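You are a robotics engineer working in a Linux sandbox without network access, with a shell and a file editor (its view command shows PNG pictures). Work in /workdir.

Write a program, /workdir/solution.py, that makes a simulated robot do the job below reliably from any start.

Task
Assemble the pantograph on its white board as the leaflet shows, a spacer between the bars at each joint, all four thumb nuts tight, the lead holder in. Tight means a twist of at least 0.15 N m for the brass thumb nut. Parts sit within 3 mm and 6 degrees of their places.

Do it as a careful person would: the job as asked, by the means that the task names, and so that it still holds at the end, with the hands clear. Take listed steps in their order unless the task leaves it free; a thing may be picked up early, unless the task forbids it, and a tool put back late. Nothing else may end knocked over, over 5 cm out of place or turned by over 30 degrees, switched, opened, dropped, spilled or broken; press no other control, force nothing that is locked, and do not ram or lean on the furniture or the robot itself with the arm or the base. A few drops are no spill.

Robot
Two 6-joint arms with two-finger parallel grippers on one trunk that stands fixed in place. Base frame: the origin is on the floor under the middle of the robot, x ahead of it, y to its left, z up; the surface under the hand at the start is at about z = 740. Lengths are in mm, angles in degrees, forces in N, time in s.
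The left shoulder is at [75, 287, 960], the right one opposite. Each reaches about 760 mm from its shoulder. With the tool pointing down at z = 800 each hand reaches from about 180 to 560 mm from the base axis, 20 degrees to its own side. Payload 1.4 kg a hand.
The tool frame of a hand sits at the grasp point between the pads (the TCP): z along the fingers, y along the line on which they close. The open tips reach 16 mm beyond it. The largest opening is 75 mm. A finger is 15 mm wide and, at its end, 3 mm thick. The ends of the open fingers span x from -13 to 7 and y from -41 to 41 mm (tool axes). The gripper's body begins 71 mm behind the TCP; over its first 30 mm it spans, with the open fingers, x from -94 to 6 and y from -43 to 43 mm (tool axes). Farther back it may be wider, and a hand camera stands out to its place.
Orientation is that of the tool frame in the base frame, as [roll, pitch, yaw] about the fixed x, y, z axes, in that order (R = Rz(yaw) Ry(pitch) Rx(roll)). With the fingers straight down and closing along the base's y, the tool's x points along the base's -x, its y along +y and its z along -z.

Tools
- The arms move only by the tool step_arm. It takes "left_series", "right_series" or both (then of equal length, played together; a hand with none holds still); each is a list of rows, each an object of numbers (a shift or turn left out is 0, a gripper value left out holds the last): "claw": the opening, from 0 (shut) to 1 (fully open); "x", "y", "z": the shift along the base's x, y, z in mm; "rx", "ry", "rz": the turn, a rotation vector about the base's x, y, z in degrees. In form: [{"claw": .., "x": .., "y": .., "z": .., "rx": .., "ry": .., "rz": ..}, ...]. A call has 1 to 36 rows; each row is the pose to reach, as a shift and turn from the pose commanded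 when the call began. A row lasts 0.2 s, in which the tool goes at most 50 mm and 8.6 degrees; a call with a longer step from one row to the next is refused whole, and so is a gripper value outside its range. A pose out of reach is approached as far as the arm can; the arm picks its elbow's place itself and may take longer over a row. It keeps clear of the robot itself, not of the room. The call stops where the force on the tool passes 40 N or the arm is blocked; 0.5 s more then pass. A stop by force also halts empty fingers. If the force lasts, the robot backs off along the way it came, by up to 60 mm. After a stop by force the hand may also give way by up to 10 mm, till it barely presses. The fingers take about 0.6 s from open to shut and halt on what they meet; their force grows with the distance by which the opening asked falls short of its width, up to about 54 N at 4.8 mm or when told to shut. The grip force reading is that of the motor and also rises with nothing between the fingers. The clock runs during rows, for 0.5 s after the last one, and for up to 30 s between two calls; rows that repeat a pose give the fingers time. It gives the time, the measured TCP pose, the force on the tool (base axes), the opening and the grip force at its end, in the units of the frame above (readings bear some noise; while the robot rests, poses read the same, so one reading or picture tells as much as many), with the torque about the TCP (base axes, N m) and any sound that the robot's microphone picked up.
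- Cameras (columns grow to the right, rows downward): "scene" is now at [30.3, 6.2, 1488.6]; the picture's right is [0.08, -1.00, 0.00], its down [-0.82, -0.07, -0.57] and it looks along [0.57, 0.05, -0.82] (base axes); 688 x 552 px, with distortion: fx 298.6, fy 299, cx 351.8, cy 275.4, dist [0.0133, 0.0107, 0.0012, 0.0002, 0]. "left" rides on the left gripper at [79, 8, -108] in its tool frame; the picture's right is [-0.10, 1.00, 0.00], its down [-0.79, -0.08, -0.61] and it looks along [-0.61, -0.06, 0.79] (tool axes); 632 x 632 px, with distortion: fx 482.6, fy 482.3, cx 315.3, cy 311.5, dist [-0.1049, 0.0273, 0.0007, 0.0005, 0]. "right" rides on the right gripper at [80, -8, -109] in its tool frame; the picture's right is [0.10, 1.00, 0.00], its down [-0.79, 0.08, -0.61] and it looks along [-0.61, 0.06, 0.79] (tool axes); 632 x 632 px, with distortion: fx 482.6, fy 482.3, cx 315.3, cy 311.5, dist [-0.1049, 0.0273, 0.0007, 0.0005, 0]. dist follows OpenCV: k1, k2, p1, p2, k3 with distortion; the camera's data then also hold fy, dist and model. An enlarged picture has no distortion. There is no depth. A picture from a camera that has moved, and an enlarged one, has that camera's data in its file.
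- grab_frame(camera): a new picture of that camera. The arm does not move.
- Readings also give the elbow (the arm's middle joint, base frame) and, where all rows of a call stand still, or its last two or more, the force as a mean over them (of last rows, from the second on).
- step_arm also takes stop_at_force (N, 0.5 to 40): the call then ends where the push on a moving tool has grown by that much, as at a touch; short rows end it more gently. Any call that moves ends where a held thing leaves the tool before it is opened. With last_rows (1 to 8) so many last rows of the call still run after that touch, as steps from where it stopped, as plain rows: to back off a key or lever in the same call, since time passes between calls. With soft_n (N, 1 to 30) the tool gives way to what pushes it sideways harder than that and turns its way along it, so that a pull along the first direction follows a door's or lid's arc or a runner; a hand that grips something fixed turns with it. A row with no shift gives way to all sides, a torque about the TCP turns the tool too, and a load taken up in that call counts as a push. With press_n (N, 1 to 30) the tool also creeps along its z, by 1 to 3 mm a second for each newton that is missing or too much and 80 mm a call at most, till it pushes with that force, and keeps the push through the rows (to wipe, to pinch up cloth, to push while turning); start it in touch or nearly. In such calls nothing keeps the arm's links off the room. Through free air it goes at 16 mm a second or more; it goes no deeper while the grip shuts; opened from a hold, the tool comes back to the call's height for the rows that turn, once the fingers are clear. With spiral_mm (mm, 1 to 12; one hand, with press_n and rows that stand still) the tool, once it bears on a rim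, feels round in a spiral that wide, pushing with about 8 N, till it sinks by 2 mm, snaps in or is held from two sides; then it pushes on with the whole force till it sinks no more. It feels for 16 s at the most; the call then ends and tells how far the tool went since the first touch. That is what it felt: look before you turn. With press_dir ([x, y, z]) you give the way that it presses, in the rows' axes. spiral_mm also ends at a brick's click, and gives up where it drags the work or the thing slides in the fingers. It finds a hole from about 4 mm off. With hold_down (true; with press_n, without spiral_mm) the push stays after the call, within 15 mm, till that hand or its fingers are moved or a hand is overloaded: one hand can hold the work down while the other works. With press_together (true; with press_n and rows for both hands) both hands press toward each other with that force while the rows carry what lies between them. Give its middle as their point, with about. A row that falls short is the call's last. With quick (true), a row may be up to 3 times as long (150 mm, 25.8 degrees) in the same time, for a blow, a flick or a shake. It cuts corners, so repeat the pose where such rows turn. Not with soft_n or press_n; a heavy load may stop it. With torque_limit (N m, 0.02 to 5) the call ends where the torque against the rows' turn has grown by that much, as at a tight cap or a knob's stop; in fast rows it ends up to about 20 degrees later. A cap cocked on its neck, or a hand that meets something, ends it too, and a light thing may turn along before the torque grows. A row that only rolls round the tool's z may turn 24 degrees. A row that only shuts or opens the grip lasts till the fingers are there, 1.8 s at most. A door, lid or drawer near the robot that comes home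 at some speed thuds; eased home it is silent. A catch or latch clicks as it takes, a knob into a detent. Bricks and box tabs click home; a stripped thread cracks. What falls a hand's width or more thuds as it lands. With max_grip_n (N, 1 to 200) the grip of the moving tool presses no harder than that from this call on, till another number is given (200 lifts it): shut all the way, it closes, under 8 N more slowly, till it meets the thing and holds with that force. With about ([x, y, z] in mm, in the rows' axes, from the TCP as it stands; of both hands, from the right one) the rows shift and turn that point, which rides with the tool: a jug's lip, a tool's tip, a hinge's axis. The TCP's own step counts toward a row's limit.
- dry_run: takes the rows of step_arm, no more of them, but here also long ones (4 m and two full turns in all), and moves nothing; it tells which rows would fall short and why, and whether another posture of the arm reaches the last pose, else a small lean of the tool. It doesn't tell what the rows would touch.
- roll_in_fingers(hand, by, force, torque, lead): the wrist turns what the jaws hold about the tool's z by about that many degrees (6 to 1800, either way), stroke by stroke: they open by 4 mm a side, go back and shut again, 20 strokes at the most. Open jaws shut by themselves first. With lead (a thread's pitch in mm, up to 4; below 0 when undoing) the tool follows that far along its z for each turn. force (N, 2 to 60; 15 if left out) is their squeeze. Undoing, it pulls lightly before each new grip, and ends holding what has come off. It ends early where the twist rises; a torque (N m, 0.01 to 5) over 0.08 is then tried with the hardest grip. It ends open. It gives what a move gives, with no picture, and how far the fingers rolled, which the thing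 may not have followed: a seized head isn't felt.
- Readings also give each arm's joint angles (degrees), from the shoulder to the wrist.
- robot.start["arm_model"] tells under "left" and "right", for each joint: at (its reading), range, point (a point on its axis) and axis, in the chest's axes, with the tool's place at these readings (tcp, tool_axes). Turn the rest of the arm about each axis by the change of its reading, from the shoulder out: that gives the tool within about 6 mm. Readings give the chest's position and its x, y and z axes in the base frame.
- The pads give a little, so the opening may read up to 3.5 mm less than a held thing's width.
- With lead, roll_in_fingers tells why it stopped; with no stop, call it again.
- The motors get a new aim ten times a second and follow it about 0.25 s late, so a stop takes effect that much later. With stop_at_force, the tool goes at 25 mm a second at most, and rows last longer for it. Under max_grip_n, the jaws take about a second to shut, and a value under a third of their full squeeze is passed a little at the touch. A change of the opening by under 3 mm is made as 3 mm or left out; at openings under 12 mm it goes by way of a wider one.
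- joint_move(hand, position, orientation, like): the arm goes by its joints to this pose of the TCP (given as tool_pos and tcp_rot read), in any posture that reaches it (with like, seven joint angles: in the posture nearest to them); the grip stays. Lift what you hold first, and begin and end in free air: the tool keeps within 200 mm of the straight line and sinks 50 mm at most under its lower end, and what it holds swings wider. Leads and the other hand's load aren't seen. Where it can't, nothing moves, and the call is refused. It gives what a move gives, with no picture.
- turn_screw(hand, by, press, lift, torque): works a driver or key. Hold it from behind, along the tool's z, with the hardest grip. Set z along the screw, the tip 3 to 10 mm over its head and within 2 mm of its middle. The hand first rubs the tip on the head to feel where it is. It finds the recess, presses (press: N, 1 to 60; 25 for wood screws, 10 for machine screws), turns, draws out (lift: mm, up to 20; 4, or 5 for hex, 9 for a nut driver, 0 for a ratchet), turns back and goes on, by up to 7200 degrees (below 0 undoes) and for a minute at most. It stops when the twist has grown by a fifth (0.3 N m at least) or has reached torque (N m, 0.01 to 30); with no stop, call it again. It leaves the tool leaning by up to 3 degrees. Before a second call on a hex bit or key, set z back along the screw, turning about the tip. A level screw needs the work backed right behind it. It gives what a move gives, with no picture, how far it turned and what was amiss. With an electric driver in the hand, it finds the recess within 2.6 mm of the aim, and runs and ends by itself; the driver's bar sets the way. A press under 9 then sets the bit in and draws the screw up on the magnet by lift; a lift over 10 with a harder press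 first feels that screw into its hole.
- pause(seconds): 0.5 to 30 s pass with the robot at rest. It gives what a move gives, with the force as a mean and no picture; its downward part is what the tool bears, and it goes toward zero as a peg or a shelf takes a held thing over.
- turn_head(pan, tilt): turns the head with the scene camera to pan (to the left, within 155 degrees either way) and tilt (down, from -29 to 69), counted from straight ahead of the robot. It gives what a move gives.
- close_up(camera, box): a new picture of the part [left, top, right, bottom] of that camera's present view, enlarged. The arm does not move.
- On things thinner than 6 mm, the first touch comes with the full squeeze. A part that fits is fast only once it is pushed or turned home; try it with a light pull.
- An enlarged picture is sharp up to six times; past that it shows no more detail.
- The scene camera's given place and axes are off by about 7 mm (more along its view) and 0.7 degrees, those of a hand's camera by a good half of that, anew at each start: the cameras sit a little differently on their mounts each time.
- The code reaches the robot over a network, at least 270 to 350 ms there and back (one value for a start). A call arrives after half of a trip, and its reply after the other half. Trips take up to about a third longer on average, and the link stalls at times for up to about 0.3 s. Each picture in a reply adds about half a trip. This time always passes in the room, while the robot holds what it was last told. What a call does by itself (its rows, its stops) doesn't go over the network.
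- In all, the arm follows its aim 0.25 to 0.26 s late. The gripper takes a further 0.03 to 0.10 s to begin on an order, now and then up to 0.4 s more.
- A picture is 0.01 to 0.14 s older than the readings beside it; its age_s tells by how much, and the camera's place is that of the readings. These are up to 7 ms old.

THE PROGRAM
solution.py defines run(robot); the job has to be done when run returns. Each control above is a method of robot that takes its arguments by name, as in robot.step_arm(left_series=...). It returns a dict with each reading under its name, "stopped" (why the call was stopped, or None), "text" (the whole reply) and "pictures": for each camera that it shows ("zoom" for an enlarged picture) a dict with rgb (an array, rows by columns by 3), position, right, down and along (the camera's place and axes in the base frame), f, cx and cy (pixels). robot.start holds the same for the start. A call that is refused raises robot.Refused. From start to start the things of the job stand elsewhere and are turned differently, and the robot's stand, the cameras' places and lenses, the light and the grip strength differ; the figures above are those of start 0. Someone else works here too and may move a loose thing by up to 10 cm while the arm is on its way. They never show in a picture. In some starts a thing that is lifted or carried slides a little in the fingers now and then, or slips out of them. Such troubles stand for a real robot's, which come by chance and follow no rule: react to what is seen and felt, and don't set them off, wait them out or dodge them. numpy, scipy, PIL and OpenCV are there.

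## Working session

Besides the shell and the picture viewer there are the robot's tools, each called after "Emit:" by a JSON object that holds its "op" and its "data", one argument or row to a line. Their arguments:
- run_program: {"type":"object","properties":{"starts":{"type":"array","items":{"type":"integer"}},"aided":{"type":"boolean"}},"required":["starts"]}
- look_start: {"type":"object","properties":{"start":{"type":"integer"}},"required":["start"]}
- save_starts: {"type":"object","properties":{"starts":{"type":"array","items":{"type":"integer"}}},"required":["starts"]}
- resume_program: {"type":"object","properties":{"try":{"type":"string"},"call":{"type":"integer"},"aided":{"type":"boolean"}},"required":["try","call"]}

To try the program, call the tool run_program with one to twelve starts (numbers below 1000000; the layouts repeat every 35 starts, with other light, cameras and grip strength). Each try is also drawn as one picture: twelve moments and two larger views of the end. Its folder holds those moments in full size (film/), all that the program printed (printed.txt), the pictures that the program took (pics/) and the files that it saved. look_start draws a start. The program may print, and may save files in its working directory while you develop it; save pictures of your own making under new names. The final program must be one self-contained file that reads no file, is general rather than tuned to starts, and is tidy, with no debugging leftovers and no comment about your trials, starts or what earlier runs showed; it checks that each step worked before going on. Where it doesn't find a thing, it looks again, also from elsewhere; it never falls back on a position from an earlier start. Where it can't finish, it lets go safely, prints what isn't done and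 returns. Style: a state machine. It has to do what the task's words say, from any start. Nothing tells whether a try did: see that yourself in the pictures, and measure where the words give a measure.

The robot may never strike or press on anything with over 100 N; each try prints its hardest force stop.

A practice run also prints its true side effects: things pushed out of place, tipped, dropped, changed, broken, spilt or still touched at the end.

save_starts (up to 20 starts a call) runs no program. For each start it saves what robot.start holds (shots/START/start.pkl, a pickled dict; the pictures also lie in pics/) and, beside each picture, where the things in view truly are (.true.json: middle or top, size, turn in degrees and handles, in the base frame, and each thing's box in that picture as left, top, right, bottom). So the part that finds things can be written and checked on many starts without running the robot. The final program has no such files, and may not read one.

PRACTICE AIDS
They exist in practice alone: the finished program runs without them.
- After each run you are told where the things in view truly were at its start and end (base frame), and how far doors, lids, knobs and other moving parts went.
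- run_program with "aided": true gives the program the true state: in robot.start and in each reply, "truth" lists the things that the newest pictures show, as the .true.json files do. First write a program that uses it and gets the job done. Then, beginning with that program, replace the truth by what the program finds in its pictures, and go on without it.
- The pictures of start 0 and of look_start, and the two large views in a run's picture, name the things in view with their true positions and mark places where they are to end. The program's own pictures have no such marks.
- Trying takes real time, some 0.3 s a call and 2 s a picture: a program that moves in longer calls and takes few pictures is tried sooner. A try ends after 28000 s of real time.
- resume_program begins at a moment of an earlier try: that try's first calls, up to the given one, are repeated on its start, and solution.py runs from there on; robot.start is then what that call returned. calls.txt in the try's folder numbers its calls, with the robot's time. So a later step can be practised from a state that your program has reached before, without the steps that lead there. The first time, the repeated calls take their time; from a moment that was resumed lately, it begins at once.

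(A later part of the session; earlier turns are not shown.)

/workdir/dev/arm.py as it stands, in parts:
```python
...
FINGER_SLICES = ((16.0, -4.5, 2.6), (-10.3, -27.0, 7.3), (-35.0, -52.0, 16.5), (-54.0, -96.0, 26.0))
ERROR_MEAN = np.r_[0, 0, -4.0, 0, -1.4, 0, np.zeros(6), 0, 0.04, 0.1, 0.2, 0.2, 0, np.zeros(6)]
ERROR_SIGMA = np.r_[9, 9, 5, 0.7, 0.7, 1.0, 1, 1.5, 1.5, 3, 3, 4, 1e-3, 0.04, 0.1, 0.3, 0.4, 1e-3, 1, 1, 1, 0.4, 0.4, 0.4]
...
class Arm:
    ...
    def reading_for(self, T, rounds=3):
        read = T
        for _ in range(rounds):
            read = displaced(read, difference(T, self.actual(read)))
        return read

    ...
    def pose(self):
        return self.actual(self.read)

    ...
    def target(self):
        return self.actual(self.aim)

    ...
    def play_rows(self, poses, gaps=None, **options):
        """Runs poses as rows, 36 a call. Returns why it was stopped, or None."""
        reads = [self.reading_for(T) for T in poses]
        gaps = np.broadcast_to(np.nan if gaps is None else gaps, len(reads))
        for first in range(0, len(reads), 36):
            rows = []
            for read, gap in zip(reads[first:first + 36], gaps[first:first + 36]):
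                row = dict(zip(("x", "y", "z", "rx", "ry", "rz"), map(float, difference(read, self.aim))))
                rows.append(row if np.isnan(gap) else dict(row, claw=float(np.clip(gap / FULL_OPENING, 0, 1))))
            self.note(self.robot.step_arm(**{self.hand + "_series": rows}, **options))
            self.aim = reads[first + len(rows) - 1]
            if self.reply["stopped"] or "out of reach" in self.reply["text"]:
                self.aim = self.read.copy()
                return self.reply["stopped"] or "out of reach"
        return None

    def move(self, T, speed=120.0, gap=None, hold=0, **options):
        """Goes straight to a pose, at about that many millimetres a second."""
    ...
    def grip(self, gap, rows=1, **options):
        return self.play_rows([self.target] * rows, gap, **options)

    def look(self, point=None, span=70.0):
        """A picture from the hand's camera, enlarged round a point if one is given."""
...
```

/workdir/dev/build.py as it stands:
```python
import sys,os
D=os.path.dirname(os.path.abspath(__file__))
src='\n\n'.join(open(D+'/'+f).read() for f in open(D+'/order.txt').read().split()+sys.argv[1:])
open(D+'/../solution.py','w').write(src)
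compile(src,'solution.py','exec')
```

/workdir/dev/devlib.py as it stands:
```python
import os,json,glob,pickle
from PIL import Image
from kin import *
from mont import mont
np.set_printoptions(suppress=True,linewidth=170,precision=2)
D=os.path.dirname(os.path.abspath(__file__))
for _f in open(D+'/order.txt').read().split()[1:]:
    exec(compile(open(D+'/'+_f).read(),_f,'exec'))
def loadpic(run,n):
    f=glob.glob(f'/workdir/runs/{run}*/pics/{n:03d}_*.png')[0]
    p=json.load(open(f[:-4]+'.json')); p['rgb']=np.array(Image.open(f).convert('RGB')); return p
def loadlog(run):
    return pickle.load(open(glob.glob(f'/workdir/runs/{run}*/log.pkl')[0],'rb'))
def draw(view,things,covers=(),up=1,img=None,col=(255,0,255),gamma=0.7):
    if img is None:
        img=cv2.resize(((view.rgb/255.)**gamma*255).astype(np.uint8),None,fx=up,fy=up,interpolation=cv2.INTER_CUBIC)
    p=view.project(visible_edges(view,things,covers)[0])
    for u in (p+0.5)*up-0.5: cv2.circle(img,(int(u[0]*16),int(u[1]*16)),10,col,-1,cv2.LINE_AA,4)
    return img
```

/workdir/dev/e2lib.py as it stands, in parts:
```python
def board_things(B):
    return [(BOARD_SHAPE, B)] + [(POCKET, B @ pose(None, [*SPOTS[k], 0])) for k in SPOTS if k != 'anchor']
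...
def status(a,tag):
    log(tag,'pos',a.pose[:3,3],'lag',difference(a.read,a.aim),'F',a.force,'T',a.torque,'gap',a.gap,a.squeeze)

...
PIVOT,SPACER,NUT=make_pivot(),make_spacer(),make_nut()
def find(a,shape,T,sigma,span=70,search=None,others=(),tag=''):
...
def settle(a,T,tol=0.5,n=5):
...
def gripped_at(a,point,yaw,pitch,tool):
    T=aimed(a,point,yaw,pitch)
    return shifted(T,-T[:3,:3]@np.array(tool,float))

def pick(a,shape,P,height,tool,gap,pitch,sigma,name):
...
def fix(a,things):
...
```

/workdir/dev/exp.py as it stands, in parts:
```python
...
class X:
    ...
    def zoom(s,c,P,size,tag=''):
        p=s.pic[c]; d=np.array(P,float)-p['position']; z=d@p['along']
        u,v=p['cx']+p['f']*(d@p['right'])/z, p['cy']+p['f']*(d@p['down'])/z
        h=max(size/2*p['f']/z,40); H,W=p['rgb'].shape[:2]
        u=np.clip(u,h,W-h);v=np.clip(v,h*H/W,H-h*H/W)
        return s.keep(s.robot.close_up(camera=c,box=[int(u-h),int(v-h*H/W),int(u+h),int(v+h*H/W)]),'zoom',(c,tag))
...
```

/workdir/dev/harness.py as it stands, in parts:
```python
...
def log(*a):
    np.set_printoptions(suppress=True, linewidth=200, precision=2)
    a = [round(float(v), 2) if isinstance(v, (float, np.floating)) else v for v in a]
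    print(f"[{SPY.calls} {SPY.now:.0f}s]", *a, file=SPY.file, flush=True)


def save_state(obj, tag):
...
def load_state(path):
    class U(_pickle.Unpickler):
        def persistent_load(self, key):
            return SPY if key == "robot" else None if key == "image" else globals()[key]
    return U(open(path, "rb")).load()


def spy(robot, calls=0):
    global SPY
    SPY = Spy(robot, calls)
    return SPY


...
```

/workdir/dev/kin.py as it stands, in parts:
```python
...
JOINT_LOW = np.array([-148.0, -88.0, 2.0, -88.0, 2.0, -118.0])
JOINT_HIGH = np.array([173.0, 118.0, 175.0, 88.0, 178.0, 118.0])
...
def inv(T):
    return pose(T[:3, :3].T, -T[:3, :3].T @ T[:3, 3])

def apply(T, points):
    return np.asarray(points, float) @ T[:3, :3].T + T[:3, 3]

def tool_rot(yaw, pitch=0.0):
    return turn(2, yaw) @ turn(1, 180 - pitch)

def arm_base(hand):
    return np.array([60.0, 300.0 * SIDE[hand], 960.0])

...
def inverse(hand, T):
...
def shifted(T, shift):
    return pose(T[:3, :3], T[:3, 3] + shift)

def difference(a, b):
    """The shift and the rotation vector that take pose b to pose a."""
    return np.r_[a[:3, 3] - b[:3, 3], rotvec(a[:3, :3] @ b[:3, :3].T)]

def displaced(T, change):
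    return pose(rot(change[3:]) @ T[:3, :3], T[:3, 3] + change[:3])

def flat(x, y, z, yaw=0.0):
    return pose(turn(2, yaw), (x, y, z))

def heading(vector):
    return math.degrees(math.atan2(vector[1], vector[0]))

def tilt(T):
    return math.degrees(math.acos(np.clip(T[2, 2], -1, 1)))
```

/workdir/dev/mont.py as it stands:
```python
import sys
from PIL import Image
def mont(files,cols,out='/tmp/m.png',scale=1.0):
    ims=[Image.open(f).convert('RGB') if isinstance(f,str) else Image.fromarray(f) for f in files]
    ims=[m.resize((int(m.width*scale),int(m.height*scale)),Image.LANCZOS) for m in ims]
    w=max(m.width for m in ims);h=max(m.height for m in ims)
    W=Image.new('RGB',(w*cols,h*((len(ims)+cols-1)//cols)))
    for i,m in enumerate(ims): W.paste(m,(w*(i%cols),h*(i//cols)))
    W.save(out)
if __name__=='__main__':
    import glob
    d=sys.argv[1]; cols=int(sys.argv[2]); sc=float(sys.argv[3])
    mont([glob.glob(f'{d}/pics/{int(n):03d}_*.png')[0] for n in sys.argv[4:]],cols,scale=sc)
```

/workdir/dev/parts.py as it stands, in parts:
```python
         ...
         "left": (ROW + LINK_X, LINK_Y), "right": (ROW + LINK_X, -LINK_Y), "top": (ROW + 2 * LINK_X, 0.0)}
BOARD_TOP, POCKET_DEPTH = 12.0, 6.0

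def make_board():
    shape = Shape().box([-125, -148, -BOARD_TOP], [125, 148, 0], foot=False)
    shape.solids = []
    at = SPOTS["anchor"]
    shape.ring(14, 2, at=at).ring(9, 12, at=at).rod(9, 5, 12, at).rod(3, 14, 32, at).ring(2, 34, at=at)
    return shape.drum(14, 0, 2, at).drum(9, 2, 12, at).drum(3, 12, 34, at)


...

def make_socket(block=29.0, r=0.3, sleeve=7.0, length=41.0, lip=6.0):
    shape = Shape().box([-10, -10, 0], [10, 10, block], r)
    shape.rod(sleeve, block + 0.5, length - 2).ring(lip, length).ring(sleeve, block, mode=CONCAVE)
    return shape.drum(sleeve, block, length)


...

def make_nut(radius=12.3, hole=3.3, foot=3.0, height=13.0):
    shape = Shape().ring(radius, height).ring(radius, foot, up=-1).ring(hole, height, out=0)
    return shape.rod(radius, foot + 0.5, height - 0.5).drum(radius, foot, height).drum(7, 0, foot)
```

View /tmp/m.png

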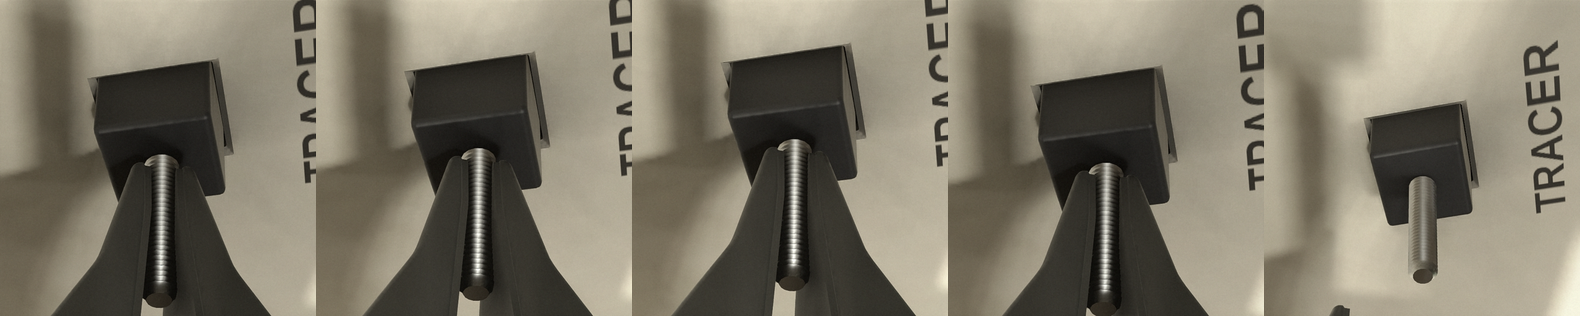

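```bash
cd /workdir/dev; sed -i 's/BOARD_TOP, POCKET_DEPTH = 12.0, 6.0/BOARD_TOP, POCKET_DEPTH = 16.0, 6.0/; s/\.rod(3, 14, 32, at)\.ring(2, 34, at=at)/.rod(3, 14, 28, at).ring(2, 30, at=at)/; s/drum(3, 12, 34, at)/drum(3, 12, 30, at)/; s/make_socket(block=29.0/make_socket(block=28.0/' parts.py; sed -i 's/ERROR_MEAN = np.r_\[0, 0, -4.0,/ERROR_MEAN = np.r_[0, 0, 0,/' arm.py
python3 - <<'E'
from devlib import *
def margin(T):
    q,sp=inverse('right',T); return min(sp,np.min(q-JOINT_LOW),np.min(JOINT_HIGH-q))
for z in (790,803):
  print('z',z)
  for r in range(300,700,30):
    out=[]
    for p in (-10,0,5,10,15,20,30,40,50):
        ok=[]
        for yaw in range(-120,121,4):
            R=tool_rot(yaw,p); T=pose(R,arm_base('right')*[1,1,0]+[r,0,z]-R@[0.5,0,11])
            ok.append(margin(T)>3)
        best=max((len(list(g)) for k,g in itertools.groupby(ok) if k),default=0)
        out.append(f'{p}:{best*4:3d}')
    print(r,*out)
E
```

```text
z 790
300 -10:244 0:244 5:236 10:236 15:228 20:220 30:204 40:188 50:172
330 -10:244 0:244 5:236 10:236 15:228 20:220 30:204 40:196 50:180
360 -10:244 0:244 5:236 10:236 15:228 20:220 30:212 40:196 50:180
390 -10:244 0:244 5:236 10:236 15:228 20:220 30:212 40:196 50:180
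420 -10:244 0:244 5:236 10:236 15:228 20:220 30:212 40:196 50:188
450 -10: 92 0:244 5:236 10:236 15:228 20:220 30:212 40:204 50:188
480 -10: 60 0:236 5:236 10:236 15:228 20:220 30:212 40:196 50:188
510 -10: 40 0: 48 5: 72 10:228 15:228 20:212 30:196 40:180 50:172
540 -10: 20 0:  8 5:  0 10:  0 15:100 20:140 30:156 40:156 50:156
570 -10:  0 0:  0 5:  0 10:  0 15:  0 20: 20 30:116 40:132 50:140
600 -10:  0 0:  0 5:  0 10:  0 15:  0 20:  0 30: 68 40:108 50:124
630 -10:  0 0:  0 5:  0 10:  0 15:  0 20:  0 30:  0 40: 76 50:100
660 -10:  0 0:  0 5:  0 10:  0 15:  0 20:  0 30:  0 40:  0 50: 76
690 -10:  0 0:  0 5:  0 10:  0 15:  0 20:  0 30:  0 40:  0 50: 36
z 803
300 -10:244 0:244 5:236 10:236 15:228 20:220 30:204 40:188 50:172
330 -10:244 0:244 5:236 10:236 15:228 20:220 30:204 40:196 50:180
360 -10:244 0:244 5:236 10:236 15:228 20:220 30:212 40:196 50:180
390 -10:244 0:244 5:236 10:236 15:228 20:220 30:212 40:196 50:180
420 -10:244 0:244 5:236 10:236 15:228 20:220 30:212 40:196 50:188
450 -10: 84 0:244 5:236 10:236 15:228 20:220 30:212 40:204 50:188
480 -10: 60 0:236 5:236 10:236 15:228 20:220 30:212 40:196 50:180
510 -10: 40 0: 44 5: 64 10:228 15:228 20:204 30:188 40:180 50:172
540 -10: 20 0:  4 5:  0 10:  0 15: 84 20:132 30:156 40:156 50:156
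570 -10:  0 0:  0 5:  0 10:  0 15:  0 20:  0 30:116 40:132 50:140
600 -10:  0 0:  0 5:  0 10:  0 15:  0 20:  0 30: 60 40:108 50:124
630 -10:  0 0:  0 5:  0 10:  0 15:  0 20:  0 30:  0 40: 76 50:100
660 -10:  0 0:  0 5:  0 10:  0 15:  0 20:  0 30:  0 40:  0 50: 76
690 -10:  0 0:  0 5:  0 10:  0 15:  0 20:  0 30:  0 40:  0 50: 28
```

```bash
cd /workdir/dev; cat >> e2lib.py <<'E'

def about(T,axis,angle,dz=0.0):
    return pose(None,[axis[0],axis[1],dz])@flat(0,0,0,angle)@pose(None,[-axis[0],-axis[1],0])@T

def nut_truth():
    return [(t['centre'],t['yaw'],t['tilt'],t['foot_top_z']) for t in SPY.last_truth if ('nut' in t['name'] or 'black' in t['name']) and t['centre'][1]>0]
E
cat > e7.py <<'E'
def run(robot):
    robot=spy(robot,108)
    arms,B,goal=load_state('/workdir/runs/015_start31/state_0108_pivot.pkl')
    B[2,3]+=4; goal[2,3]+=4
    for a in arms.values(): a.error[2]+=4; a.play[:]=0
    a=arms['right']
    H=pick(a,NUT,flat(298,-125,749),8.5,(0.5,0,11),38,12,[4,4,4,0.01,0.01,0.01],'nut')
    tip=apply(goal,[0,0,47])
    def best(yaw):
        return min([flat(*tip,y)@inv(H) for y in range(0,360,5)],key=lambda T:abs(inverse('right',T)[0][5]-yaw))
    T=best(0)
    a.move(shifted(T,[0,0,850-T[2,3]])); settle(a,shifted(T,[0,0,10]),2)
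    fix(a,(board_things(B)+[(PIVOT,goal)],[(NUT,a.pose@H,1.0)]))
    P=find(a,PIVOT,goal,[1,1,.3,.01,.01,2],span=70,search=np.zeros((1,6)),others=[(NUT,a.pose@H,1.0)],tag='stud')
    N=find(a,NUT,a.pose@H,[1,1,1,1,1,.01],span=50,search=np.zeros((1,6)),tag='nut')
    H=inv(a.pose)@N; log('tilt',tilt(N))
    tip=apply(P,[0,0,47]); T=best(0)
    settle(a,shifted(T,[0,0,2.5]))
    save_state((arms,B,goal,H,T,tip),'nutover')
    T2=pose(T[:3,:3],[*a.target[:2,3],T[2,3]])
    for d in (-1,-3,-5,-8):
        a.move(shifted(T2,[0,0,d]),speed=8); status(a,f'down{d}'); log(difference(a.pose,T))
    a.look(a.pose[:3,3],70); log(nut_truth())
    a.move(shifted(T2,[0,0,-5]),speed=8)
    save_state((arms,B,goal,H,T,tip),'nut')
    T2=shifted(T2,[0,0,-5])
    for k in range(3):
        a.play_rows([about(T2,tip,-30*k-6*i) for i in range(1,6)]); status(a,'turn')
    a.look(a.pose[:3,3],70); log(nut_truth())
    a.grip(33,2); a.move(about(T2,tip,-90,3))
    a.look(a.pose[:3,3],70); log(nut_truth())
    save_state((arms,B,goal,H,T,tip),'turned')
E
python3 build.py harness.py e2lib.py e7.py; cd ..
```

```text
(no output)
```

Emit:
{"op": "resume_program", "data": {
  "try": "015_start31",
  "call": 108,
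  "aided": true
}}

```text
start 31: the program ran to its end; ended at 257 s after 30 calls; force stops 0; side effects: none; picture: runs/016_start31/film.png
truly, at the start (base frame, mm): pantograph board middle [428.0, 90.0, 763.0], turned -88.0 degrees; long brown bar middle [403.0, 375.0, 764.0], turned 0.0 degrees; short pale bar middle [403.0, 435.0, 764.0], turned 0.0 degrees; long blue bar middle [403.0, 493.0, 764.0], turned 0.0 degrees; short pale bar middle [403.0, 317.0, 764.0], turned 0.0 degrees; black pivot middle [257.0, -288.0, 772.0], turned 164.0 degrees; white spacer middle [378.0, -125.0, 759.0], turned -90.0 degrees; black pivot middle [414.0, -168.0, 772.0], turned 128.0 degrees; white spacer middle [378.0, -180.0, 759.0], turned -90.0 degrees; black pivot middle [483.0, -102.0, 772.0], turned 136.0 degrees; white spacer middle [378.0, -235.0, 759.0], turned -90.0 degrees; red tracer pivot middle [513.0, -197.0, 772.0], turned 107.0 degrees; white spacer middle [378.0, -290.0, 759.0], turned -90.0 degrees; green pencil socket middle [541.0, -270.0, 769.0], turned -135.0 degrees; orange lead holder middle [521.0, -235.0, 803.0], turned -90.0 degrees; brass thumb nut middle [298.0, -125.0, 755.0], turned -90.0 degrees
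truly, at the end (base frame, mm): pantograph board middle [428.0, 90.0, 763.0], turned -88.0 degrees; long brown bar middle [403.0, 375.0, 764.0], turned 0.0 degrees; short pale bar middle [403.0, 435.0, 764.0], turned 0.0 degrees; long blue bar middle [403.0, 493.0, 764.0], turned 0.0 degrees; short pale bar middle [403.0, 317.0, 764.0], turned 0.0 degrees; white spacer middle [378.0, -125.0, 759.0], turned -90.0 degrees; black pivot middle [346.0, 87.0, 773.0], turned -178.0 degrees; white spacer middle [378.0, -180.0, 759.0], turned -90.0 degrees; white spacer middle [378.0, -235.0, 759.0], turned -90.0 degrees; green pencil socket middle [541.0, -270.0, 769.0], turned -135.0 degrees; orange lead holder middle [521.0, -235.0, 803.0], turned -90.0 degrees; brass thumb nut middle [295.0, -127.0, 755.0], turned -88.0 degrees; pivot board middle [403.0, -215.0, 765.0], turned -90.0 degrees; bar board middle [403.0, 405.0, 750.0], turned -90.0 degrees; pantograph leaflet middle [685.0, 71.0, 873.0], turned -89.0 degrees
```

```bash
cd /workdir; d=$(ls -d runs/* | tail -1); echo $d; cat $d/log.txt | cut -c1-220; tail -1 $d/calls.txt; ls $d/*.pkl; cd dev; python3 -c "
from mont import mont; import glob
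mont(sorted(glob.glob('../$d/ov*'))[-2:]+sorted(glob.glob('../$d/pics/*zoom.png'))[-3:],5,scale=0.5)"
```

```text
runs/016_start31
[111 221s] settle [-0.73 -1.43 -1.26]
[112 221s] find nut [-1.83  0.94  2.45 -0.   -0.    0.  ] [0.07 0.07 0.12 0.01 0.01 0.01] 0.75 300
[115 227s] settle [-0.51 -1.57 -2.  ] [-1.01 -1.47 -1.08] [-0.    0.97  0.71]
[116 228s] shut pos [ 294.63 -123.97  771.43] lag [-1.16 -1.02 -1.65  0.05  0.52 -0.11] F [-0.5  0.4 -0.1] T [ 0.   -0.01  0.02] gap 23.5 53.8
[117 230s] lifted pos [ 293.05 -126.29  808.91] lag [-1.69 -1.22 -2.03  0.02  0.6  -0.11] F [-0.5  0.6 -1.8] T [ 0.   -0.02 -0.03] gap 23.5 54.4
[118 230s] find nut held [ 0.68  0.41 -1.13 -0.16  0.14  0.  ] [0.18 0.16 0.21 0.14 0.16 0.01] 0.71 209
[118 230s] held [ 2.99 -0.11 20.27] [ 0.12  1.    0.48  0.02  0.23 -0.09]
[119 232s] TEXT step_arm ['stopped in row 2 (right hand): the held thing left the tool; the commanded pose is now the measured one']
[121 237s] settle [ 0.2  -0.19  1.3 ]
[122 237s] fix [ 1.06 -1.01 -0.03  0.06 -0.08 -0.08] [0.07 0.11 0.09 0.05 0.03 0.02] 0.91 768
[123 237s] find stud [ 0.08  0.29 -0.08 -0.   -0.   -1.85] [0.06 0.1  0.17 0.01 0.01 0.12] 0.59 424
[124 237s] find nut [ 0.25  0.06  0.26 -0.06  0.17  0.  ] [0.37 0.32 0.58 0.62 0.6  0.01] 0.02 215
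[124 237s] tilt 0.07
[125 240s] settle [-0.05 -0.14  0.38]
[126 242s] down-1 pos [343.72  85.29 816.99] lag [-0.21 -0.39  0.85 -0.1   0.17 -0.2 ] F [-1.6 -1.7 -0.4] T [-0.01 -0.01 -0.02] gap 0.0 39.3
[126 242s] [-0.23 -0.37 -0.1  -0.11  0.17 -0.2 ]
[127 243s] down-3 pos [343.65  85.36 814.58] lag [-0.29 -0.31  0.44 -0.1   0.17 -0.2 ] F [-0.2 -1.6  0.7] T [-0.01  0.    0.03] gap 0.0 38.3
[127 243s] [-0.3  -0.29 -2.51 -0.11  0.17 -0.2 ]
[128 244s] down-5 pos [344.24  85.45 814.08] lag [ 0.33 -0.23  1.93 -0.1   0.17 -0.2 ] F [-1.5 -2.1  1.6] T [0.01 0.   0.  ] gap 0.0 39.0
[128 244s] [ 0.3  -0.2  -3.02 -0.1   0.17 -0.2 ]
[129 245s] down-8 pos [344.24  85.06 813.58] lag [ 0.36 -0.66  4.42 -0.1   0.17 -0.2 ] F [2.  2.7 8.1] T [-0.03  0.1   0.01] gap 0.0 38.7
[129 245s] [ 0.3  -0.6  -3.51 -0.1   0.17 -0.2 ]
[130 245s] [([346.0, 87.0, 773.0], -178.0, 0, [750.0, 797.0])]
[132 249s] turn pos [344.65  84.85 813.56] lag [ 1.2  -1.51  1.4  -0.26  0.07  0.23] F [-2.8 -3.3  2.9] T [-0.01 -0.04 -0.01] gap 0.0 38.7
[133 251s] turn pos [343.38  87.41 814.08] lag [-0.06  0.27  2.    0.04 -0.08  0.45] F [2.1 3.  3. ] T [-0.05  0.06  0.08] gap 0.0 39.1
[134 253s] turn pos [343.57  88.42 813.86] lag [-0.24  0.56  1.78  0.17  0.02  0.22] F [-0.1 -0.6  1.3] T [ 0.01 -0.02  0.01] gap 0.0 39.0
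[135 253s] [([346.0, 87.0, 774.0], -178.0, 0, [750.0, 797.0])]
[138 256s] [([346.0, 87.0, 773.0], -178.0, 0, [750.0, 797.0])]
138 256.7 s close_up
runs/016_start31/state_0125_nutover.pkl
runs/016_start31/state_0131_nut.pkl
runs/016_start31/state_0138_turned.pkl
```

View /tmp/m.png

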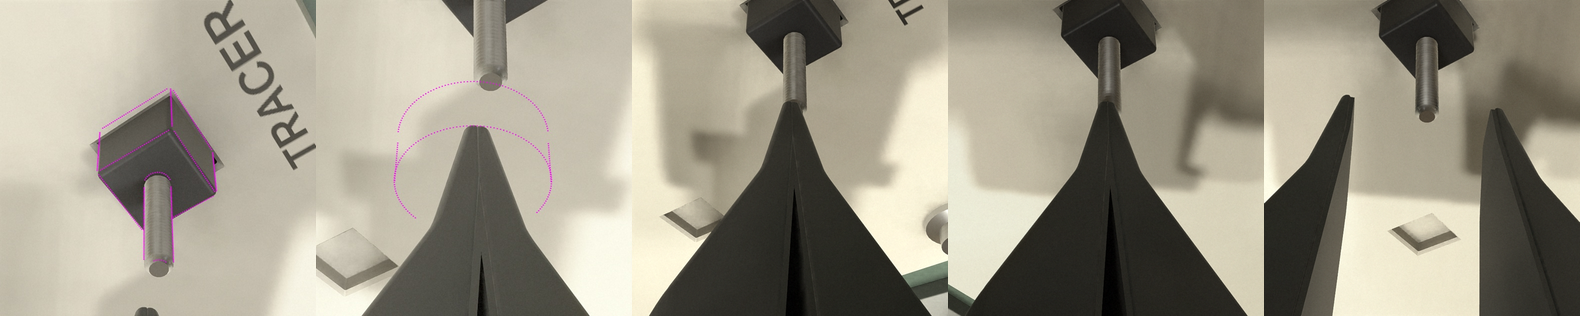

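```bash
cd /workdir/dev; python3 - <<'E'
s=open('e7.py').read()
s=s.replace("""    H=pick(a,NUT,flat(298,-125,749),8.5,(0.5,0,11),38,12,[4,4,4,0.01,0.01,0.01],'nut')
""","""    for y in (-125,-180,-235):
        H=pick(a,NUT,flat(298,y,749),8.5,(0.5,0,11),38,12,[4,4,4,0.01,0.01,0.01],'nut')
        a.move(shifted(a.target,[20,100,0]))
        if a.gap>15: break
""").replace("    for a in arms.values(): a.error[2]+=4; a.play[:]=0\n","    for a in arms.values(): a.error[2]+=4; a.play[:]=0\n    robot.pause(seconds=1.3)\n")
open('e7.py','w').write(s)
E
python3 build.py harness.py e2lib.py e7.py; cd ..
```

```text
(no output)
```

Emit:
{"op": "resume_program", "data": {
  "try": "015_start31",
  "call": 108,
  "aided": true
}}

```text
start 31: the program ran to its end; ended at 265 s after 36 calls; force stops 0; side effects: none; picture: runs/017_start31/film.png
truly, at the start (base frame, mm): pantograph board middle [428.0, 90.0, 763.0], turned -88.0 degrees; long brown bar middle [403.0, 375.0, 764.0], turned 0.0 degrees; short pale bar middle [403.0, 435.0, 764.0], turned 0.0 degrees; long blue bar middle [403.0, 493.0, 764.0], turned 0.0 degrees; short pale bar middle [403.0, 317.0, 764.0], turned 0.0 degrees; black pivot middle [257.0, -288.0, 772.0], turned 164.0 degrees; white spacer middle [378.0, -125.0, 759.0], turned -90.0 degrees; black pivot middle [414.0, -168.0, 772.0], turned 128.0 degrees; white spacer middle [378.0, -180.0, 759.0], turned -90.0 degrees; black pivot middle [483.0, -102.0, 772.0], turned 136.0 degrees; white spacer middle [378.0, -235.0, 759.0], turned -90.0 degrees; red tracer pivot middle [513.0, -197.0, 772.0], turned 107.0 degrees; white spacer middle [378.0, -290.0, 759.0], turned -90.0 degrees; green pencil socket middle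 [541.0, -270.0, 769.0], turned -135.0 degrees; orange lead holder middle [521.0, -235.0, 803.0], turned -90.0 degrees; brass thumb nut middle [298.0, -125.0, 755.0], turned -90.0 degrees
truly, at the end (base frame, mm): pantograph board middle [428.0, 90.0, 763.0], turned -88.0 degrees; long brown bar middle [403.0, 375.0, 764.0], turned 0.0 degrees; short pale bar middle [403.0, 435.0, 764.0], turned 0.0 degrees; long blue bar middle [403.0, 493.0, 764.0], turned 0.0 degrees; short pale bar middle [403.0, 317.0, 764.0], turned 0.0 degrees; white spacer middle [378.0, -125.0, 759.0], turned -90.0 degrees; black pivot middle [345.0, 87.0, 773.0], turned -180.0 degrees; white spacer middle [378.0, -180.0, 759.0], turned -90.0 degrees; green pencil socket middle [541.0, -270.0, 769.0], turned -135.0 degrees; orange lead holder middle [521.0, -235.0, 803.0], turned -90.0 degrees; brass thumb nut middle [345.0, 87.0, 796.0], turned -164.0 degrees; pivot board middle [403.0, -215.0, 765.0], turned -90.0 degrees; bar board middle [403.0, 405.0, 750.0], turned -90.0 degrees; pantograph leaflet middle [685.0, 71.0, 873.0], turned -89.0 degrees
```

```bash
cd /workdir; d=$(ls -d runs/* | tail -1); echo $d; cat $d/log.txt | cut -c1-220; tail -1 $d/calls.txt; ls $d/*.pkl; cd dev; python3 -c "
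from mont import mont; import glob
mont(sorted(glob.glob('../$d/ov*'))[-2:]+sorted(glob.glob('../$d/pics/*zoom.png'))[-3:],5,scale=0.5)"
```

```text
runs/017_start31
[112 224s] settle [-0.94 -1.52 -1.33]
[113 224s] find nut [-1.82  0.89  2.28 -0.   -0.   -0.  ] [0.06 0.06 0.11 0.01 0.01 0.01] 0.78 300
[117 230s] settle [-0.62 -1.61 -1.27] [-0.81 -1.13 -1.08] [0.4  1.12 0.4 ] [-0.61 -0.15  0.13]
[118 232s] shut pos [ 294.32 -125.25  770.52] lag [-1.14 -1.24 -1.58 -0.02  0.46 -0.03] F [ 1.5 -0.1 -0.9] T [0.02 0.07 0.01] gap 23.5 53.9
[119 233s] lifted pos [ 292.95 -126.79  808.37] lag [-1.79 -1.66 -2.35  0.06  0.38 -0.03] F [-0.2  0.2 -1.4] T [ 0.04 -0.03 -0.04] gap 23.5 54.4
[120 233s] find nut held [ 1.07 -0.07 -0.71 -0.02  0.05  0.  ] [0.2  0.18 0.22 0.14 0.18 0.01] 0.73 203
[120 233s] held [ 1.83 -0.09 19.76] [ 0.07  0.19  0.48 -0.02  0.11 -0.08]
[125 242s] settle [-0.46 -2.99 -0.78] [ 0.08  0.43 -0.07]
[126 242s] fix [ 1.59 -1.35 -0.05  0.03 -0.12 -0.12] [0.07 0.1  0.09 0.04 0.03 0.02] 0.9 714
[127 242s] find stud [ 0.    0.31 -0.09 -0.   -0.   -1.93] [0.06 0.1  0.18 0.01 0.01 0.12] 0.58 416
[128 242s] find nut [-0.03 -0.01 -0.01 -0.03  0.04  0.  ] [0.18 0.16 0.2  0.13 0.15 0.01] 0.73 204
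[128 242s] tilt 0.22
[131 248s] settle [0.43 0.29 1.2 ] [0.43 0.29 1.2 ] [ 0.25  0.16 -1.17]
[132 249s] down-1 pos [343.07  84.99 815.46] lag [ 0.01  0.37 -0.27 -0.38  0.41  0.27] F [ 0.5  0.2 -0.2] T [-0.01 -0.01  0.01] gap 23.5 53.7
[132 249s] [-0.61 -0.06 -1.18 -0.36  0.43  0.26]
[133 251s] down-3 pos [343.58  84.98 814.24] lag [ 0.53  0.35  0.52 -0.31  0.35  0.17] F [ 0.5 -0.1 -0.9] T [-0.04 -0.03 -0.01] gap 23.5 53.3
[133 251s] [-0.1  -0.07 -2.4  -0.29  0.36  0.16]
[134 252s] down-5 pos [342.52  85.15 811.85] lag [-0.55  0.53  0.11 -0.38  0.41  0.27] F [-0.1  0.  -0.8] T [-0.03  0.04 -0.01] gap 23.5 53.8
[134 252s] [-1.16  0.1  -4.79 -0.37  0.42  0.26]
[135 253s] down-8 pos [342.63  84.74 810.15] lag [-0.42  0.1   1.4  -0.39  0.41  0.27] F [2.1 2.1 8.1] T [-0.11  0.05 -0.03] gap 23.5 53.6
[135 253s] [-1.05 -0.31 -6.49 -0.37  0.43  0.26]
[136 253s] [([346.0, 88.0, 773.0], -178.0, 1, [750.0, 797.0]), ([346.0, 88.0, 796.0], -75.0, 1, [790.0, 803.0])]
[138 257s] turn pos [343.12  85.45 811.19] lag [ 0.89 -0.46 -0.52 -0.2   0.26  0.52] F [-1.6 -3.  -1.4] T [ 0.01 -0.03  0.08] gap 23.5 54.1
[139 259s] turn pos [342.56  87.82 810.99] lag [ 0.35  0.4  -0.64 -0.01 -0.04  0.38] F [-1.  -3.7 -0.1] T [0.04 0.   0.07] gap 23.5 54.3
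[140 261s] turn pos [342.85  89.91 810.7 ] lag [-0.07  1.17 -0.88  0.12 -0.16  0.58] F [-2.9 -4.8  0.3] T [0.07 0.03 0.05] gap 23.5 54.0
[141 261s] [([345.0, 87.0, 774.0], -180.0, 0, [750.0, 797.0]), ([345.0, 87.0, 796.0], -164.0, 0, [790.0, 803.0])]
[144 264s] [([345.0, 87.0, 773.0], -180.0, 0, [750.0, 797.0]), ([345.0, 87.0, 796.0], -164.0, 0, [790.0, 803.0])]
144 264.2 s close_up
runs/017_start31/state_0131_nutover.pkl
runs/017_start31/state_0137_nut.pkl
runs/017_start31/state_0144_turned.pkl
```

View /tmp/m.png

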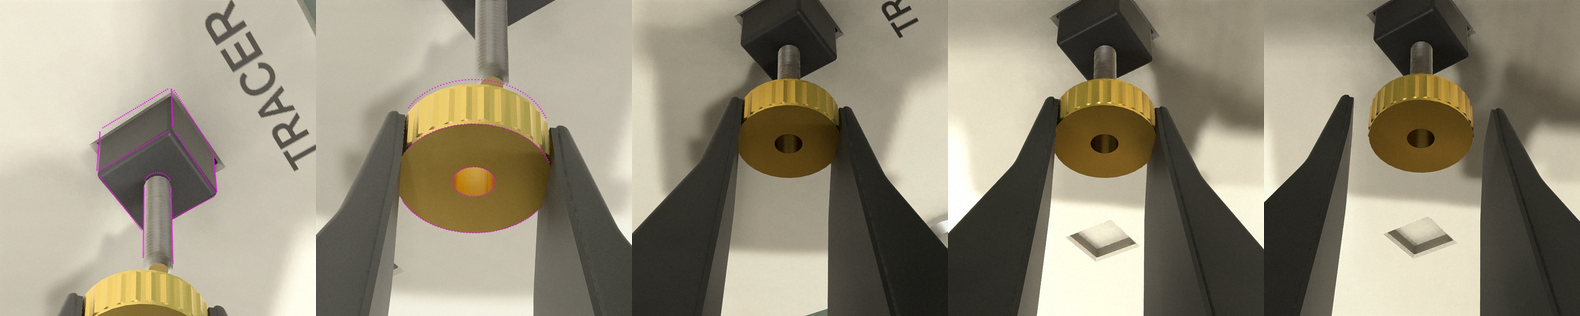

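```bash
cd /workdir/dev; sed -i 's/def make_nut(radius=12.3, hole=3.3, foot=3.0/def make_nut(radius=12.3, hole=3.3, foot=4.0/' parts.py; cat > e8.py <<'E'
def run(robot):
    robot=spy(robot,144)
    arms,B,goal,H,T,tip=load_state('/workdir/runs/017_start31/state_0144_turned.pkl')
    a=arms['right']
    z=790.0
    def at(angle,z,pitch):
        return gripped_at(a,[tip[0],tip[1],z+8.5],angle,pitch,(0.5,0,11))
    now=-90
    for k in range(18):
        pitch,half=(12,95)
        step=(8 if k<2 else 20)
        n=int(abs(half-now)/step)+1
        a.play_rows([at(now+(half-now)*i/n,z,pitch) for i in range(1,n+1)]+[at(half,z,pitch)]*2,34,quick=step>8); e1=difference(a.pose,at(half,z,pitch))[:3]
        a.grip(0,1,max_grip_n=200 if k<3 else 25); e2=difference(a.pose,at(half,z,pitch))[:3]
        n=24 if k<4 else 12
        why=a.play_rows([at(half-2*half*i/n,z-0.5*i/n,pitch) for i in range(1,n+1)],torque_limit=0.25,quick=n<24)
        log(k,e1,e2); status(a,'turned'); now=-half; z-=0.53
        if why:
            log('stopped',heading(-a.pose[:3,0])-heading(tip-arm_base('right')))
            a.grip(34,1); a.look(a.pose[:3,3],70); log(nut_truth()); break
        a.grip(34,1)
        if k%3==0:
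            a.look(a.pose[:3,3],70); log(nut_truth())
            nz=[t[3][0] for t in nut_truth() if t[3][1]-t[3][0]<20]
            if nz and abs(nz[0]-z)>1: z=nz[0]
    save_state((arms,B,goal,H,T,tip),'turned')
E
python3 build.py harness.py e2lib.py e8.py; cd ..
```

```text
(no output)
```

Emit:
{"op": "resume_program", "data": {
  "try": "017_start31",
  "call": 144,
  "aided": true
}}

```text
start 31: the program crashed; ended at 265 s after 1 calls; force stops 0; side effects: none; picture: runs/018_start31/film.png
truly, at the start (base frame, mm): pantograph board middle [428.0, 90.0, 763.0], turned -88.0 degrees; long brown bar middle [403.0, 375.0, 764.0], turned 0.0 degrees; short pale bar middle [403.0, 435.0, 764.0], turned 0.0 degrees; long blue bar middle [403.0, 493.0, 764.0], turned 0.0 degrees; short pale bar middle [403.0, 317.0, 764.0], turned 0.0 degrees; black pivot middle [257.0, -288.0, 772.0], turned 164.0 degrees; white spacer middle [378.0, -125.0, 759.0], turned -90.0 degrees; black pivot middle [414.0, -168.0, 772.0], turned 128.0 degrees; white spacer middle [378.0, -180.0, 759.0], turned -90.0 degrees; black pivot middle [483.0, -102.0, 772.0], turned 136.0 degrees; white spacer middle [378.0, -235.0, 759.0], turned -90.0 degrees; red tracer pivot middle [513.0, -197.0, 772.0], turned 107.0 degrees; white spacer middle [378.0, -290.0, 759.0], turned -90.0 degrees; green pencil socket middle [541.0, -270.0, 769.0], turned -135.0 degrees; orange lead holder middle [521.0, -235.0, 803.0], turned -90.0 degrees; brass thumb nut middle [298.0, -125.0, 755.0], turned -90.0 degrees
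truly, at the end (base frame, mm): pantograph board middle [428.0, 90.0, 763.0], turned -88.0 degrees; long brown bar middle [403.0, 375.0, 764.0], turned 0.0 degrees; short pale bar middle [403.0, 435.0, 764.0], turned 0.0 degrees; long blue bar middle [403.0, 493.0, 764.0], turned 0.0 degrees; short pale bar middle [403.0, 317.0, 764.0], turned 0.0 degrees; white spacer middle [378.0, -125.0, 759.0], turned -90.0 degrees; black pivot middle [345.0, 87.0, 773.0], turned -180.0 degrees; white spacer middle [378.0, -180.0, 759.0], turned -90.0 degrees; green pencil socket middle [541.0, -270.0, 769.0], turned -135.0 degrees; orange lead holder middle [521.0, -235.0, 803.0], turned -90.0 degrees; brass thumb nut middle [345.0, 87.0, 796.0], turned -164.0 degrees; pivot board middle [403.0, -215.0, 765.0], turned -90.0 degrees; bar board middle [403.0, 405.0, 750.0], turned -90.0 degrees; pantograph leaflet middle [685.0, 71.0, 873.0], turned -89.0 degrees
Traceback (most recent call last):
  File "solution.py", line 836, in run
    a.play_rows([at(now+(half-now)*i/n,z,pitch) for i in range(1,n+1)]+[at(half,z,pitch)]*2,34,quick=step>8); e1=difference(a.pose,at(half,z,pitch))[:3]
    ~~~~~~~~~~~^^^^^^^^^^^^^^^^^^^^^^^^^^^^^^^^^^^^^^^^^^^^^^^^^^^^^^^^^^^^^^^^^^^^^^^^^^^^^^^^^^^^^^^^^^^^^
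  File "solution.py", line 576, in play_rows
    self.note(self.robot.step_arm(**{self.hand + "_series": rows}, **options))
              ~~~~~~~~~~~~~~~~~~~^^^^^^^^^^^^^^^^^^^^^^^^^^^^^^^^^^^^^^^^^^^^
  File "solution.py", line 645, in call
    reply = method(**k)
Refused: row 1 steps farther than a row can; nothing moved
```

```bash
cd /workdir; d=$(ls -d runs/* | tail -1); echo $d; cat $d/log.txt | cut -c1-220; tail -1 $d/calls.txt; ls $d/*.pkl; cd dev; python3 -c "
from mont import mont; import glob
mont(sorted(glob.glob('../$d/pics/*zoom.png'))[-5:],5,scale=0.5)"
```

```text
runs/018_start31
144 264.3 s close_upls: cannot access 'runs/018_start31/*.pkl': No such file or directory
```

View /tmp/m.png

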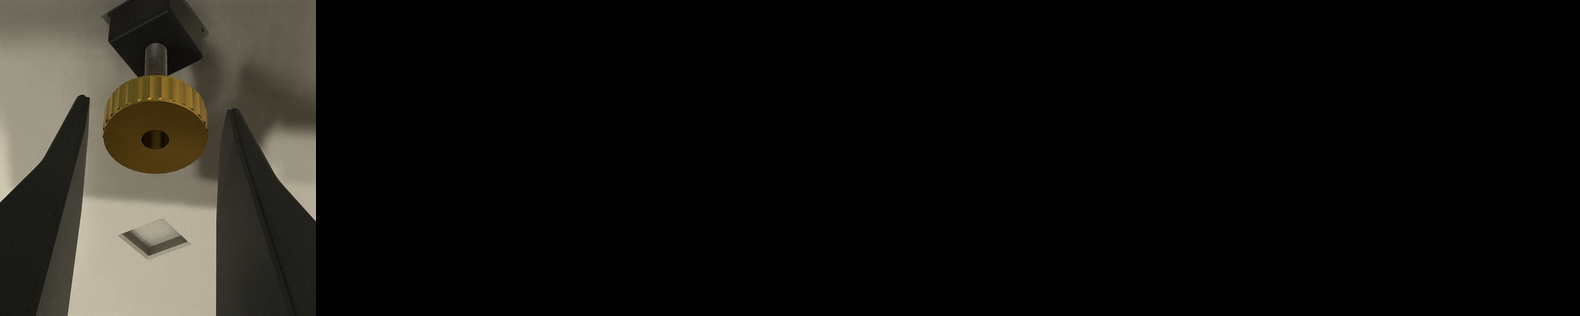

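```bash
cd /workdir/dev; python3 - <<'E'
s=open('arm.py').read()
a=s.index("        reads = [self.reading_for(T) for T in poses]"); b=s.index("        for first in range(0, len(reads), 36)")
s=s[:a]+'''        longest = np.array([45.0, 8.0]) * (3 if options.get("quick") else 1)
        steps, last = [], self.aim
        for T, gap in zip(poses, np.broadcast_to(np.nan if gaps is None else gaps, len(poses))):
            change = difference(self.reading_for(T), last)
            count = max(1, math.ceil(max(np.linalg.norm(change.reshape(2, 3), axis=1) / longest)))
            steps += [(displaced(last, change * (k + 1) / count), gap) for k in range(count)]
            last = steps[-1][0]
        reads, gaps = zip(*steps)
'''+s[b:]
open('arm.py','w').write(s)
E
python3 build.py harness.py e2lib.py e8.py; cd ..
```

```text
(no output)
```

Emit:
{"op": "resume_program", "data": {
  "try": "017_start31",
  "call": 144,
  "aided": true
}}

```text
start 31: the program ran to its end; ended at 398 s after 53 calls; force stops 0; side effects: none; picture: runs/019_start31/film.png
truly, at the start (base frame, mm): pantograph board middle [428.0, 90.0, 763.0], turned -88.0 degrees; long brown bar middle [403.0, 375.0, 764.0], turned 0.0 degrees; short pale bar middle [403.0, 435.0, 764.0], turned 0.0 degrees; long blue bar middle [403.0, 493.0, 764.0], turned 0.0 degrees; short pale bar middle [403.0, 317.0, 764.0], turned 0.0 degrees; black pivot middle [257.0, -288.0, 772.0], turned 164.0 degrees; white spacer middle [378.0, -125.0, 759.0], turned -90.0 degrees; black pivot middle [414.0, -168.0, 772.0], turned 128.0 degrees; white spacer middle [378.0, -180.0, 759.0], turned -90.0 degrees; black pivot middle [483.0, -102.0, 772.0], turned 136.0 degrees; white spacer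 middle [378.0, -235.0, 759.0], turned -90.0 degrees; red tracer pivot middle [513.0, -197.0, 772.0], turned 107.0 degrees; white spacer middle [378.0, -290.0, 759.0], turned -90.0 degrees; green pencil socket middle [541.0, -270.0, 769.0], turned -135.0 degrees; orange lead holder middle [521.0, -235.0, 803.0], turned -90.0 degrees; brass thumb nut middle [298.0, -125.0, 755.0], turned -90.0 degrees
truly, at the end (base frame, mm): pantograph board middle [428.0, 90.0, 763.0], turned -88.0 degrees; long brown bar middle [403.0, 375.0, 764.0], turned 0.0 degrees; short pale bar middle [403.0, 435.0, 764.0], turned 0.0 degrees; long blue bar middle [403.0, 493.0, 764.0], turned 0.0 degrees; short pale bar middle [403.0, 317.0, 764.0], turned 0.0 degrees; black pivot middle [347.0, 68.0, 767.0], turned -175.0 degrees; green pencil socket middle [541.0, -270.0, 769.0], turned -135.0 degrees; orange lead holder middle [521.0, -235.0, 803.0], turned -90.0 degrees; brass thumb nut middle [348.0, 51.0, 769.0], turned -19.0 degrees; pivot board middle [403.0, -215.0, 765.0], turned -90.0 degrees; bar board middle [403.0, 405.0, 750.0], turned -90.0 degrees; pantograph leaflet middle [685.0, 71.0, 873.0], turned -89.0 degrees
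```

```bash
cd /workdir; d=$(ls -d runs/* | tail -1); echo $d; cat $d/log.txt | cut -c1-220; tail -1 $d/calls.txt; ls $d/*.pkl; cd dev; python3 -c "
from mont import mont; import glob
mont(sorted(glob.glob('../$d/pics/*zoom.png'))[-5:],5,scale=0.5)"
```

```text
runs/019_start31
[147 278s] 0 [ 0.79  2.19 -0.33] [ 0.59  2.1  -0.33]
[147 278s] turned pos [343.91  86.63 808.9 ] lag [ 0.25 -1.36  0.03 -0.36 -0.18  0.77] F [-1.8 -4.2  0.1] T [0.02 0.02 0.05] gap 23.5 53.5
[149 279s] [([345.0, 87.0, 773.0], -179.0, 0, [750.0, 797.0]), ([345.0, 87.0, 796.0], 10.0, 0, [789.0, 802.0])]
[152 293s] 1 [ 0.1   0.83 -0.86] [ 0.5   0.83 -0.59]
[152 293s] turned pos [343.45  87.31 807.59] lag [-0.24 -0.66 -0.74 -0.29 -0.11  0.47] F [-1.2 -4.3 -0.8] T [-0.08 -0.06  0.03] gap 23.5 54.2
[156 304s] 2 [ 0.21  0.61 -1.85] [ 0.21  0.12 -1.62]
[156 304s] turned pos [343.97  87.99 806.95] lag [ 0.26  0.03 -0.81 -0.15 -0.24  0.31] F [ 1.5  1.7 -1.2] T [ 0.   -0.01  0.09] gap 23.5 54.3
[160 316s] 3 [0.89 0.82 0.1 ] [-0.4  -0.28 -1.02]
[160 316s] turned pos [345.35  87.89 806.84] lag [ 1.67 -0.07 -0.38  0.07 -0.29  0.26] F [ 3.4  3.2 -0.6] T [-0.06 -0.03  0.01] gap 24.0 26.5
[162 318s] [([345.0, 87.0, 773.0], -179.0, 0, [750.0, 797.0]), ([345.0, 87.0, 794.0], 166.0, 0, [788.0, 801.0])]
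[165 327s] 4 [ 0.22  0.51 -1.27] [ 0.39 -0.66 -1.12]
[165 327s] turned pos [344.66  88.26 805.43] lag [ 0.97  0.32 -1.26 -0.07 -0.3   0.63] F [-1.  -0.8  0.8] T [ 0.01 -0.02  0.03] gap 24.0 21.0
[169 336s] 5 [0.72 1.69 0.42] [-0.38  0.01 -1.08]
[169 336s] turned pos [344.76  87.87 805.72] lag [ 1.08 -0.09 -0.43 -0.06 -0.44  0.66] F [-1.  -2.5 -0.1] T [-0.02 -0.04  0.06] gap 23.8 21.1
[173 346s] 6 [ 0.52  1.38 -0.14] [-0.07  0.49 -1.02]
[173 346s] turned pos [344.76  87.58 805.13] lag [ 1.08 -0.39 -0.5   0.   -0.36  0.46] F [2.6 3.  0.1] T [-0.01 -0.01  0.03] gap 24.0 21.1
[175 347s] [([345.0, 87.0, 773.0], -179.0, 0, [750.0, 797.0]), ([345.0, 87.0, 792.0], -37.0, 0, [786.0, 799.0])]
[178 357s] 7 [ 0.33  0.7  -0.73] [ 0.41  0.51 -0.08]
[178 357s] turned pos [344.36  87.28 804.77] lag [ 0.69 -0.7  -0.37 -0.22 -0.17  0.59] F [-3.1 -4.   0. ] T [ 0.01 -0.05  0.05] gap 24.0 21.5
[182 366s] 8 [ 0.62  0.4  -0.35] [ 0.13 -0.   -0.33]
[182 366s] turned pos [345.06  87.17 804.18] lag [ 1.39 -0.8  -0.44 -0.22 -0.17  0.49] F [-3.5 -5.4  0.3] T [ 0.02 -0.03  0.02] gap 23.8 20.9
[186 376s] 9 [ 0.25  1.85 -0.  ] [ 0.23  1.07 -0.18]
[186 376s] turned pos [345.17  87.26 803.15] lag [ 1.5  -0.71 -0.91 -0.07 -0.3   0.43] F [-1.7 -4.1 -0.1] T [ 0.01 -0.05  0.06] gap 24.0 26.2
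[188 377s] [([345.0, 87.0, 773.0], -179.0, 0, [750.0, 797.0]), ([345.0, 87.0, 791.0], 121.0, 0, [784.0, 797.0])]
[191 386s] 10 [0.93 1.46 0.29] [ 0.53  0.76 -0.14]
[191 386s] turned pos [344.36  87.46 803.55] lag [ 0.7  -0.51  0.01 -0.28 -0.25  1.09] F [-0.9 -2.5 -0.1] T [-0.03 -0.03  0.24] gap 24.0 21.2
[195 396s] TEXT step_arm ['stopped in row 7 (right hand): the held thing left the tool; the commanded pose is now the measured one']
[195 396s] 11 [ 0.16  1.07 -0.83] [ 0.04  0.38 -0.34]
[195 396s] turned pos [344.2   86.79 802.63] lag [0. 0. 0. 0. 0. 0.] F [-1.3 -2.1  0.3] T [-0.03 -0.02 -0.01] gap 0.0 41.6
[195 396s] stopped -6.32
[197 397s] [([347.0, 68.0, 767.0], -175.0, 84, [754.0, 779.0]), ([348.0, 51.0, 769.0], -19.0, 84, [753.0, 784.0])]
197 397.6 s close_up
runs/019_start31/state_0197_turned.pkl
```

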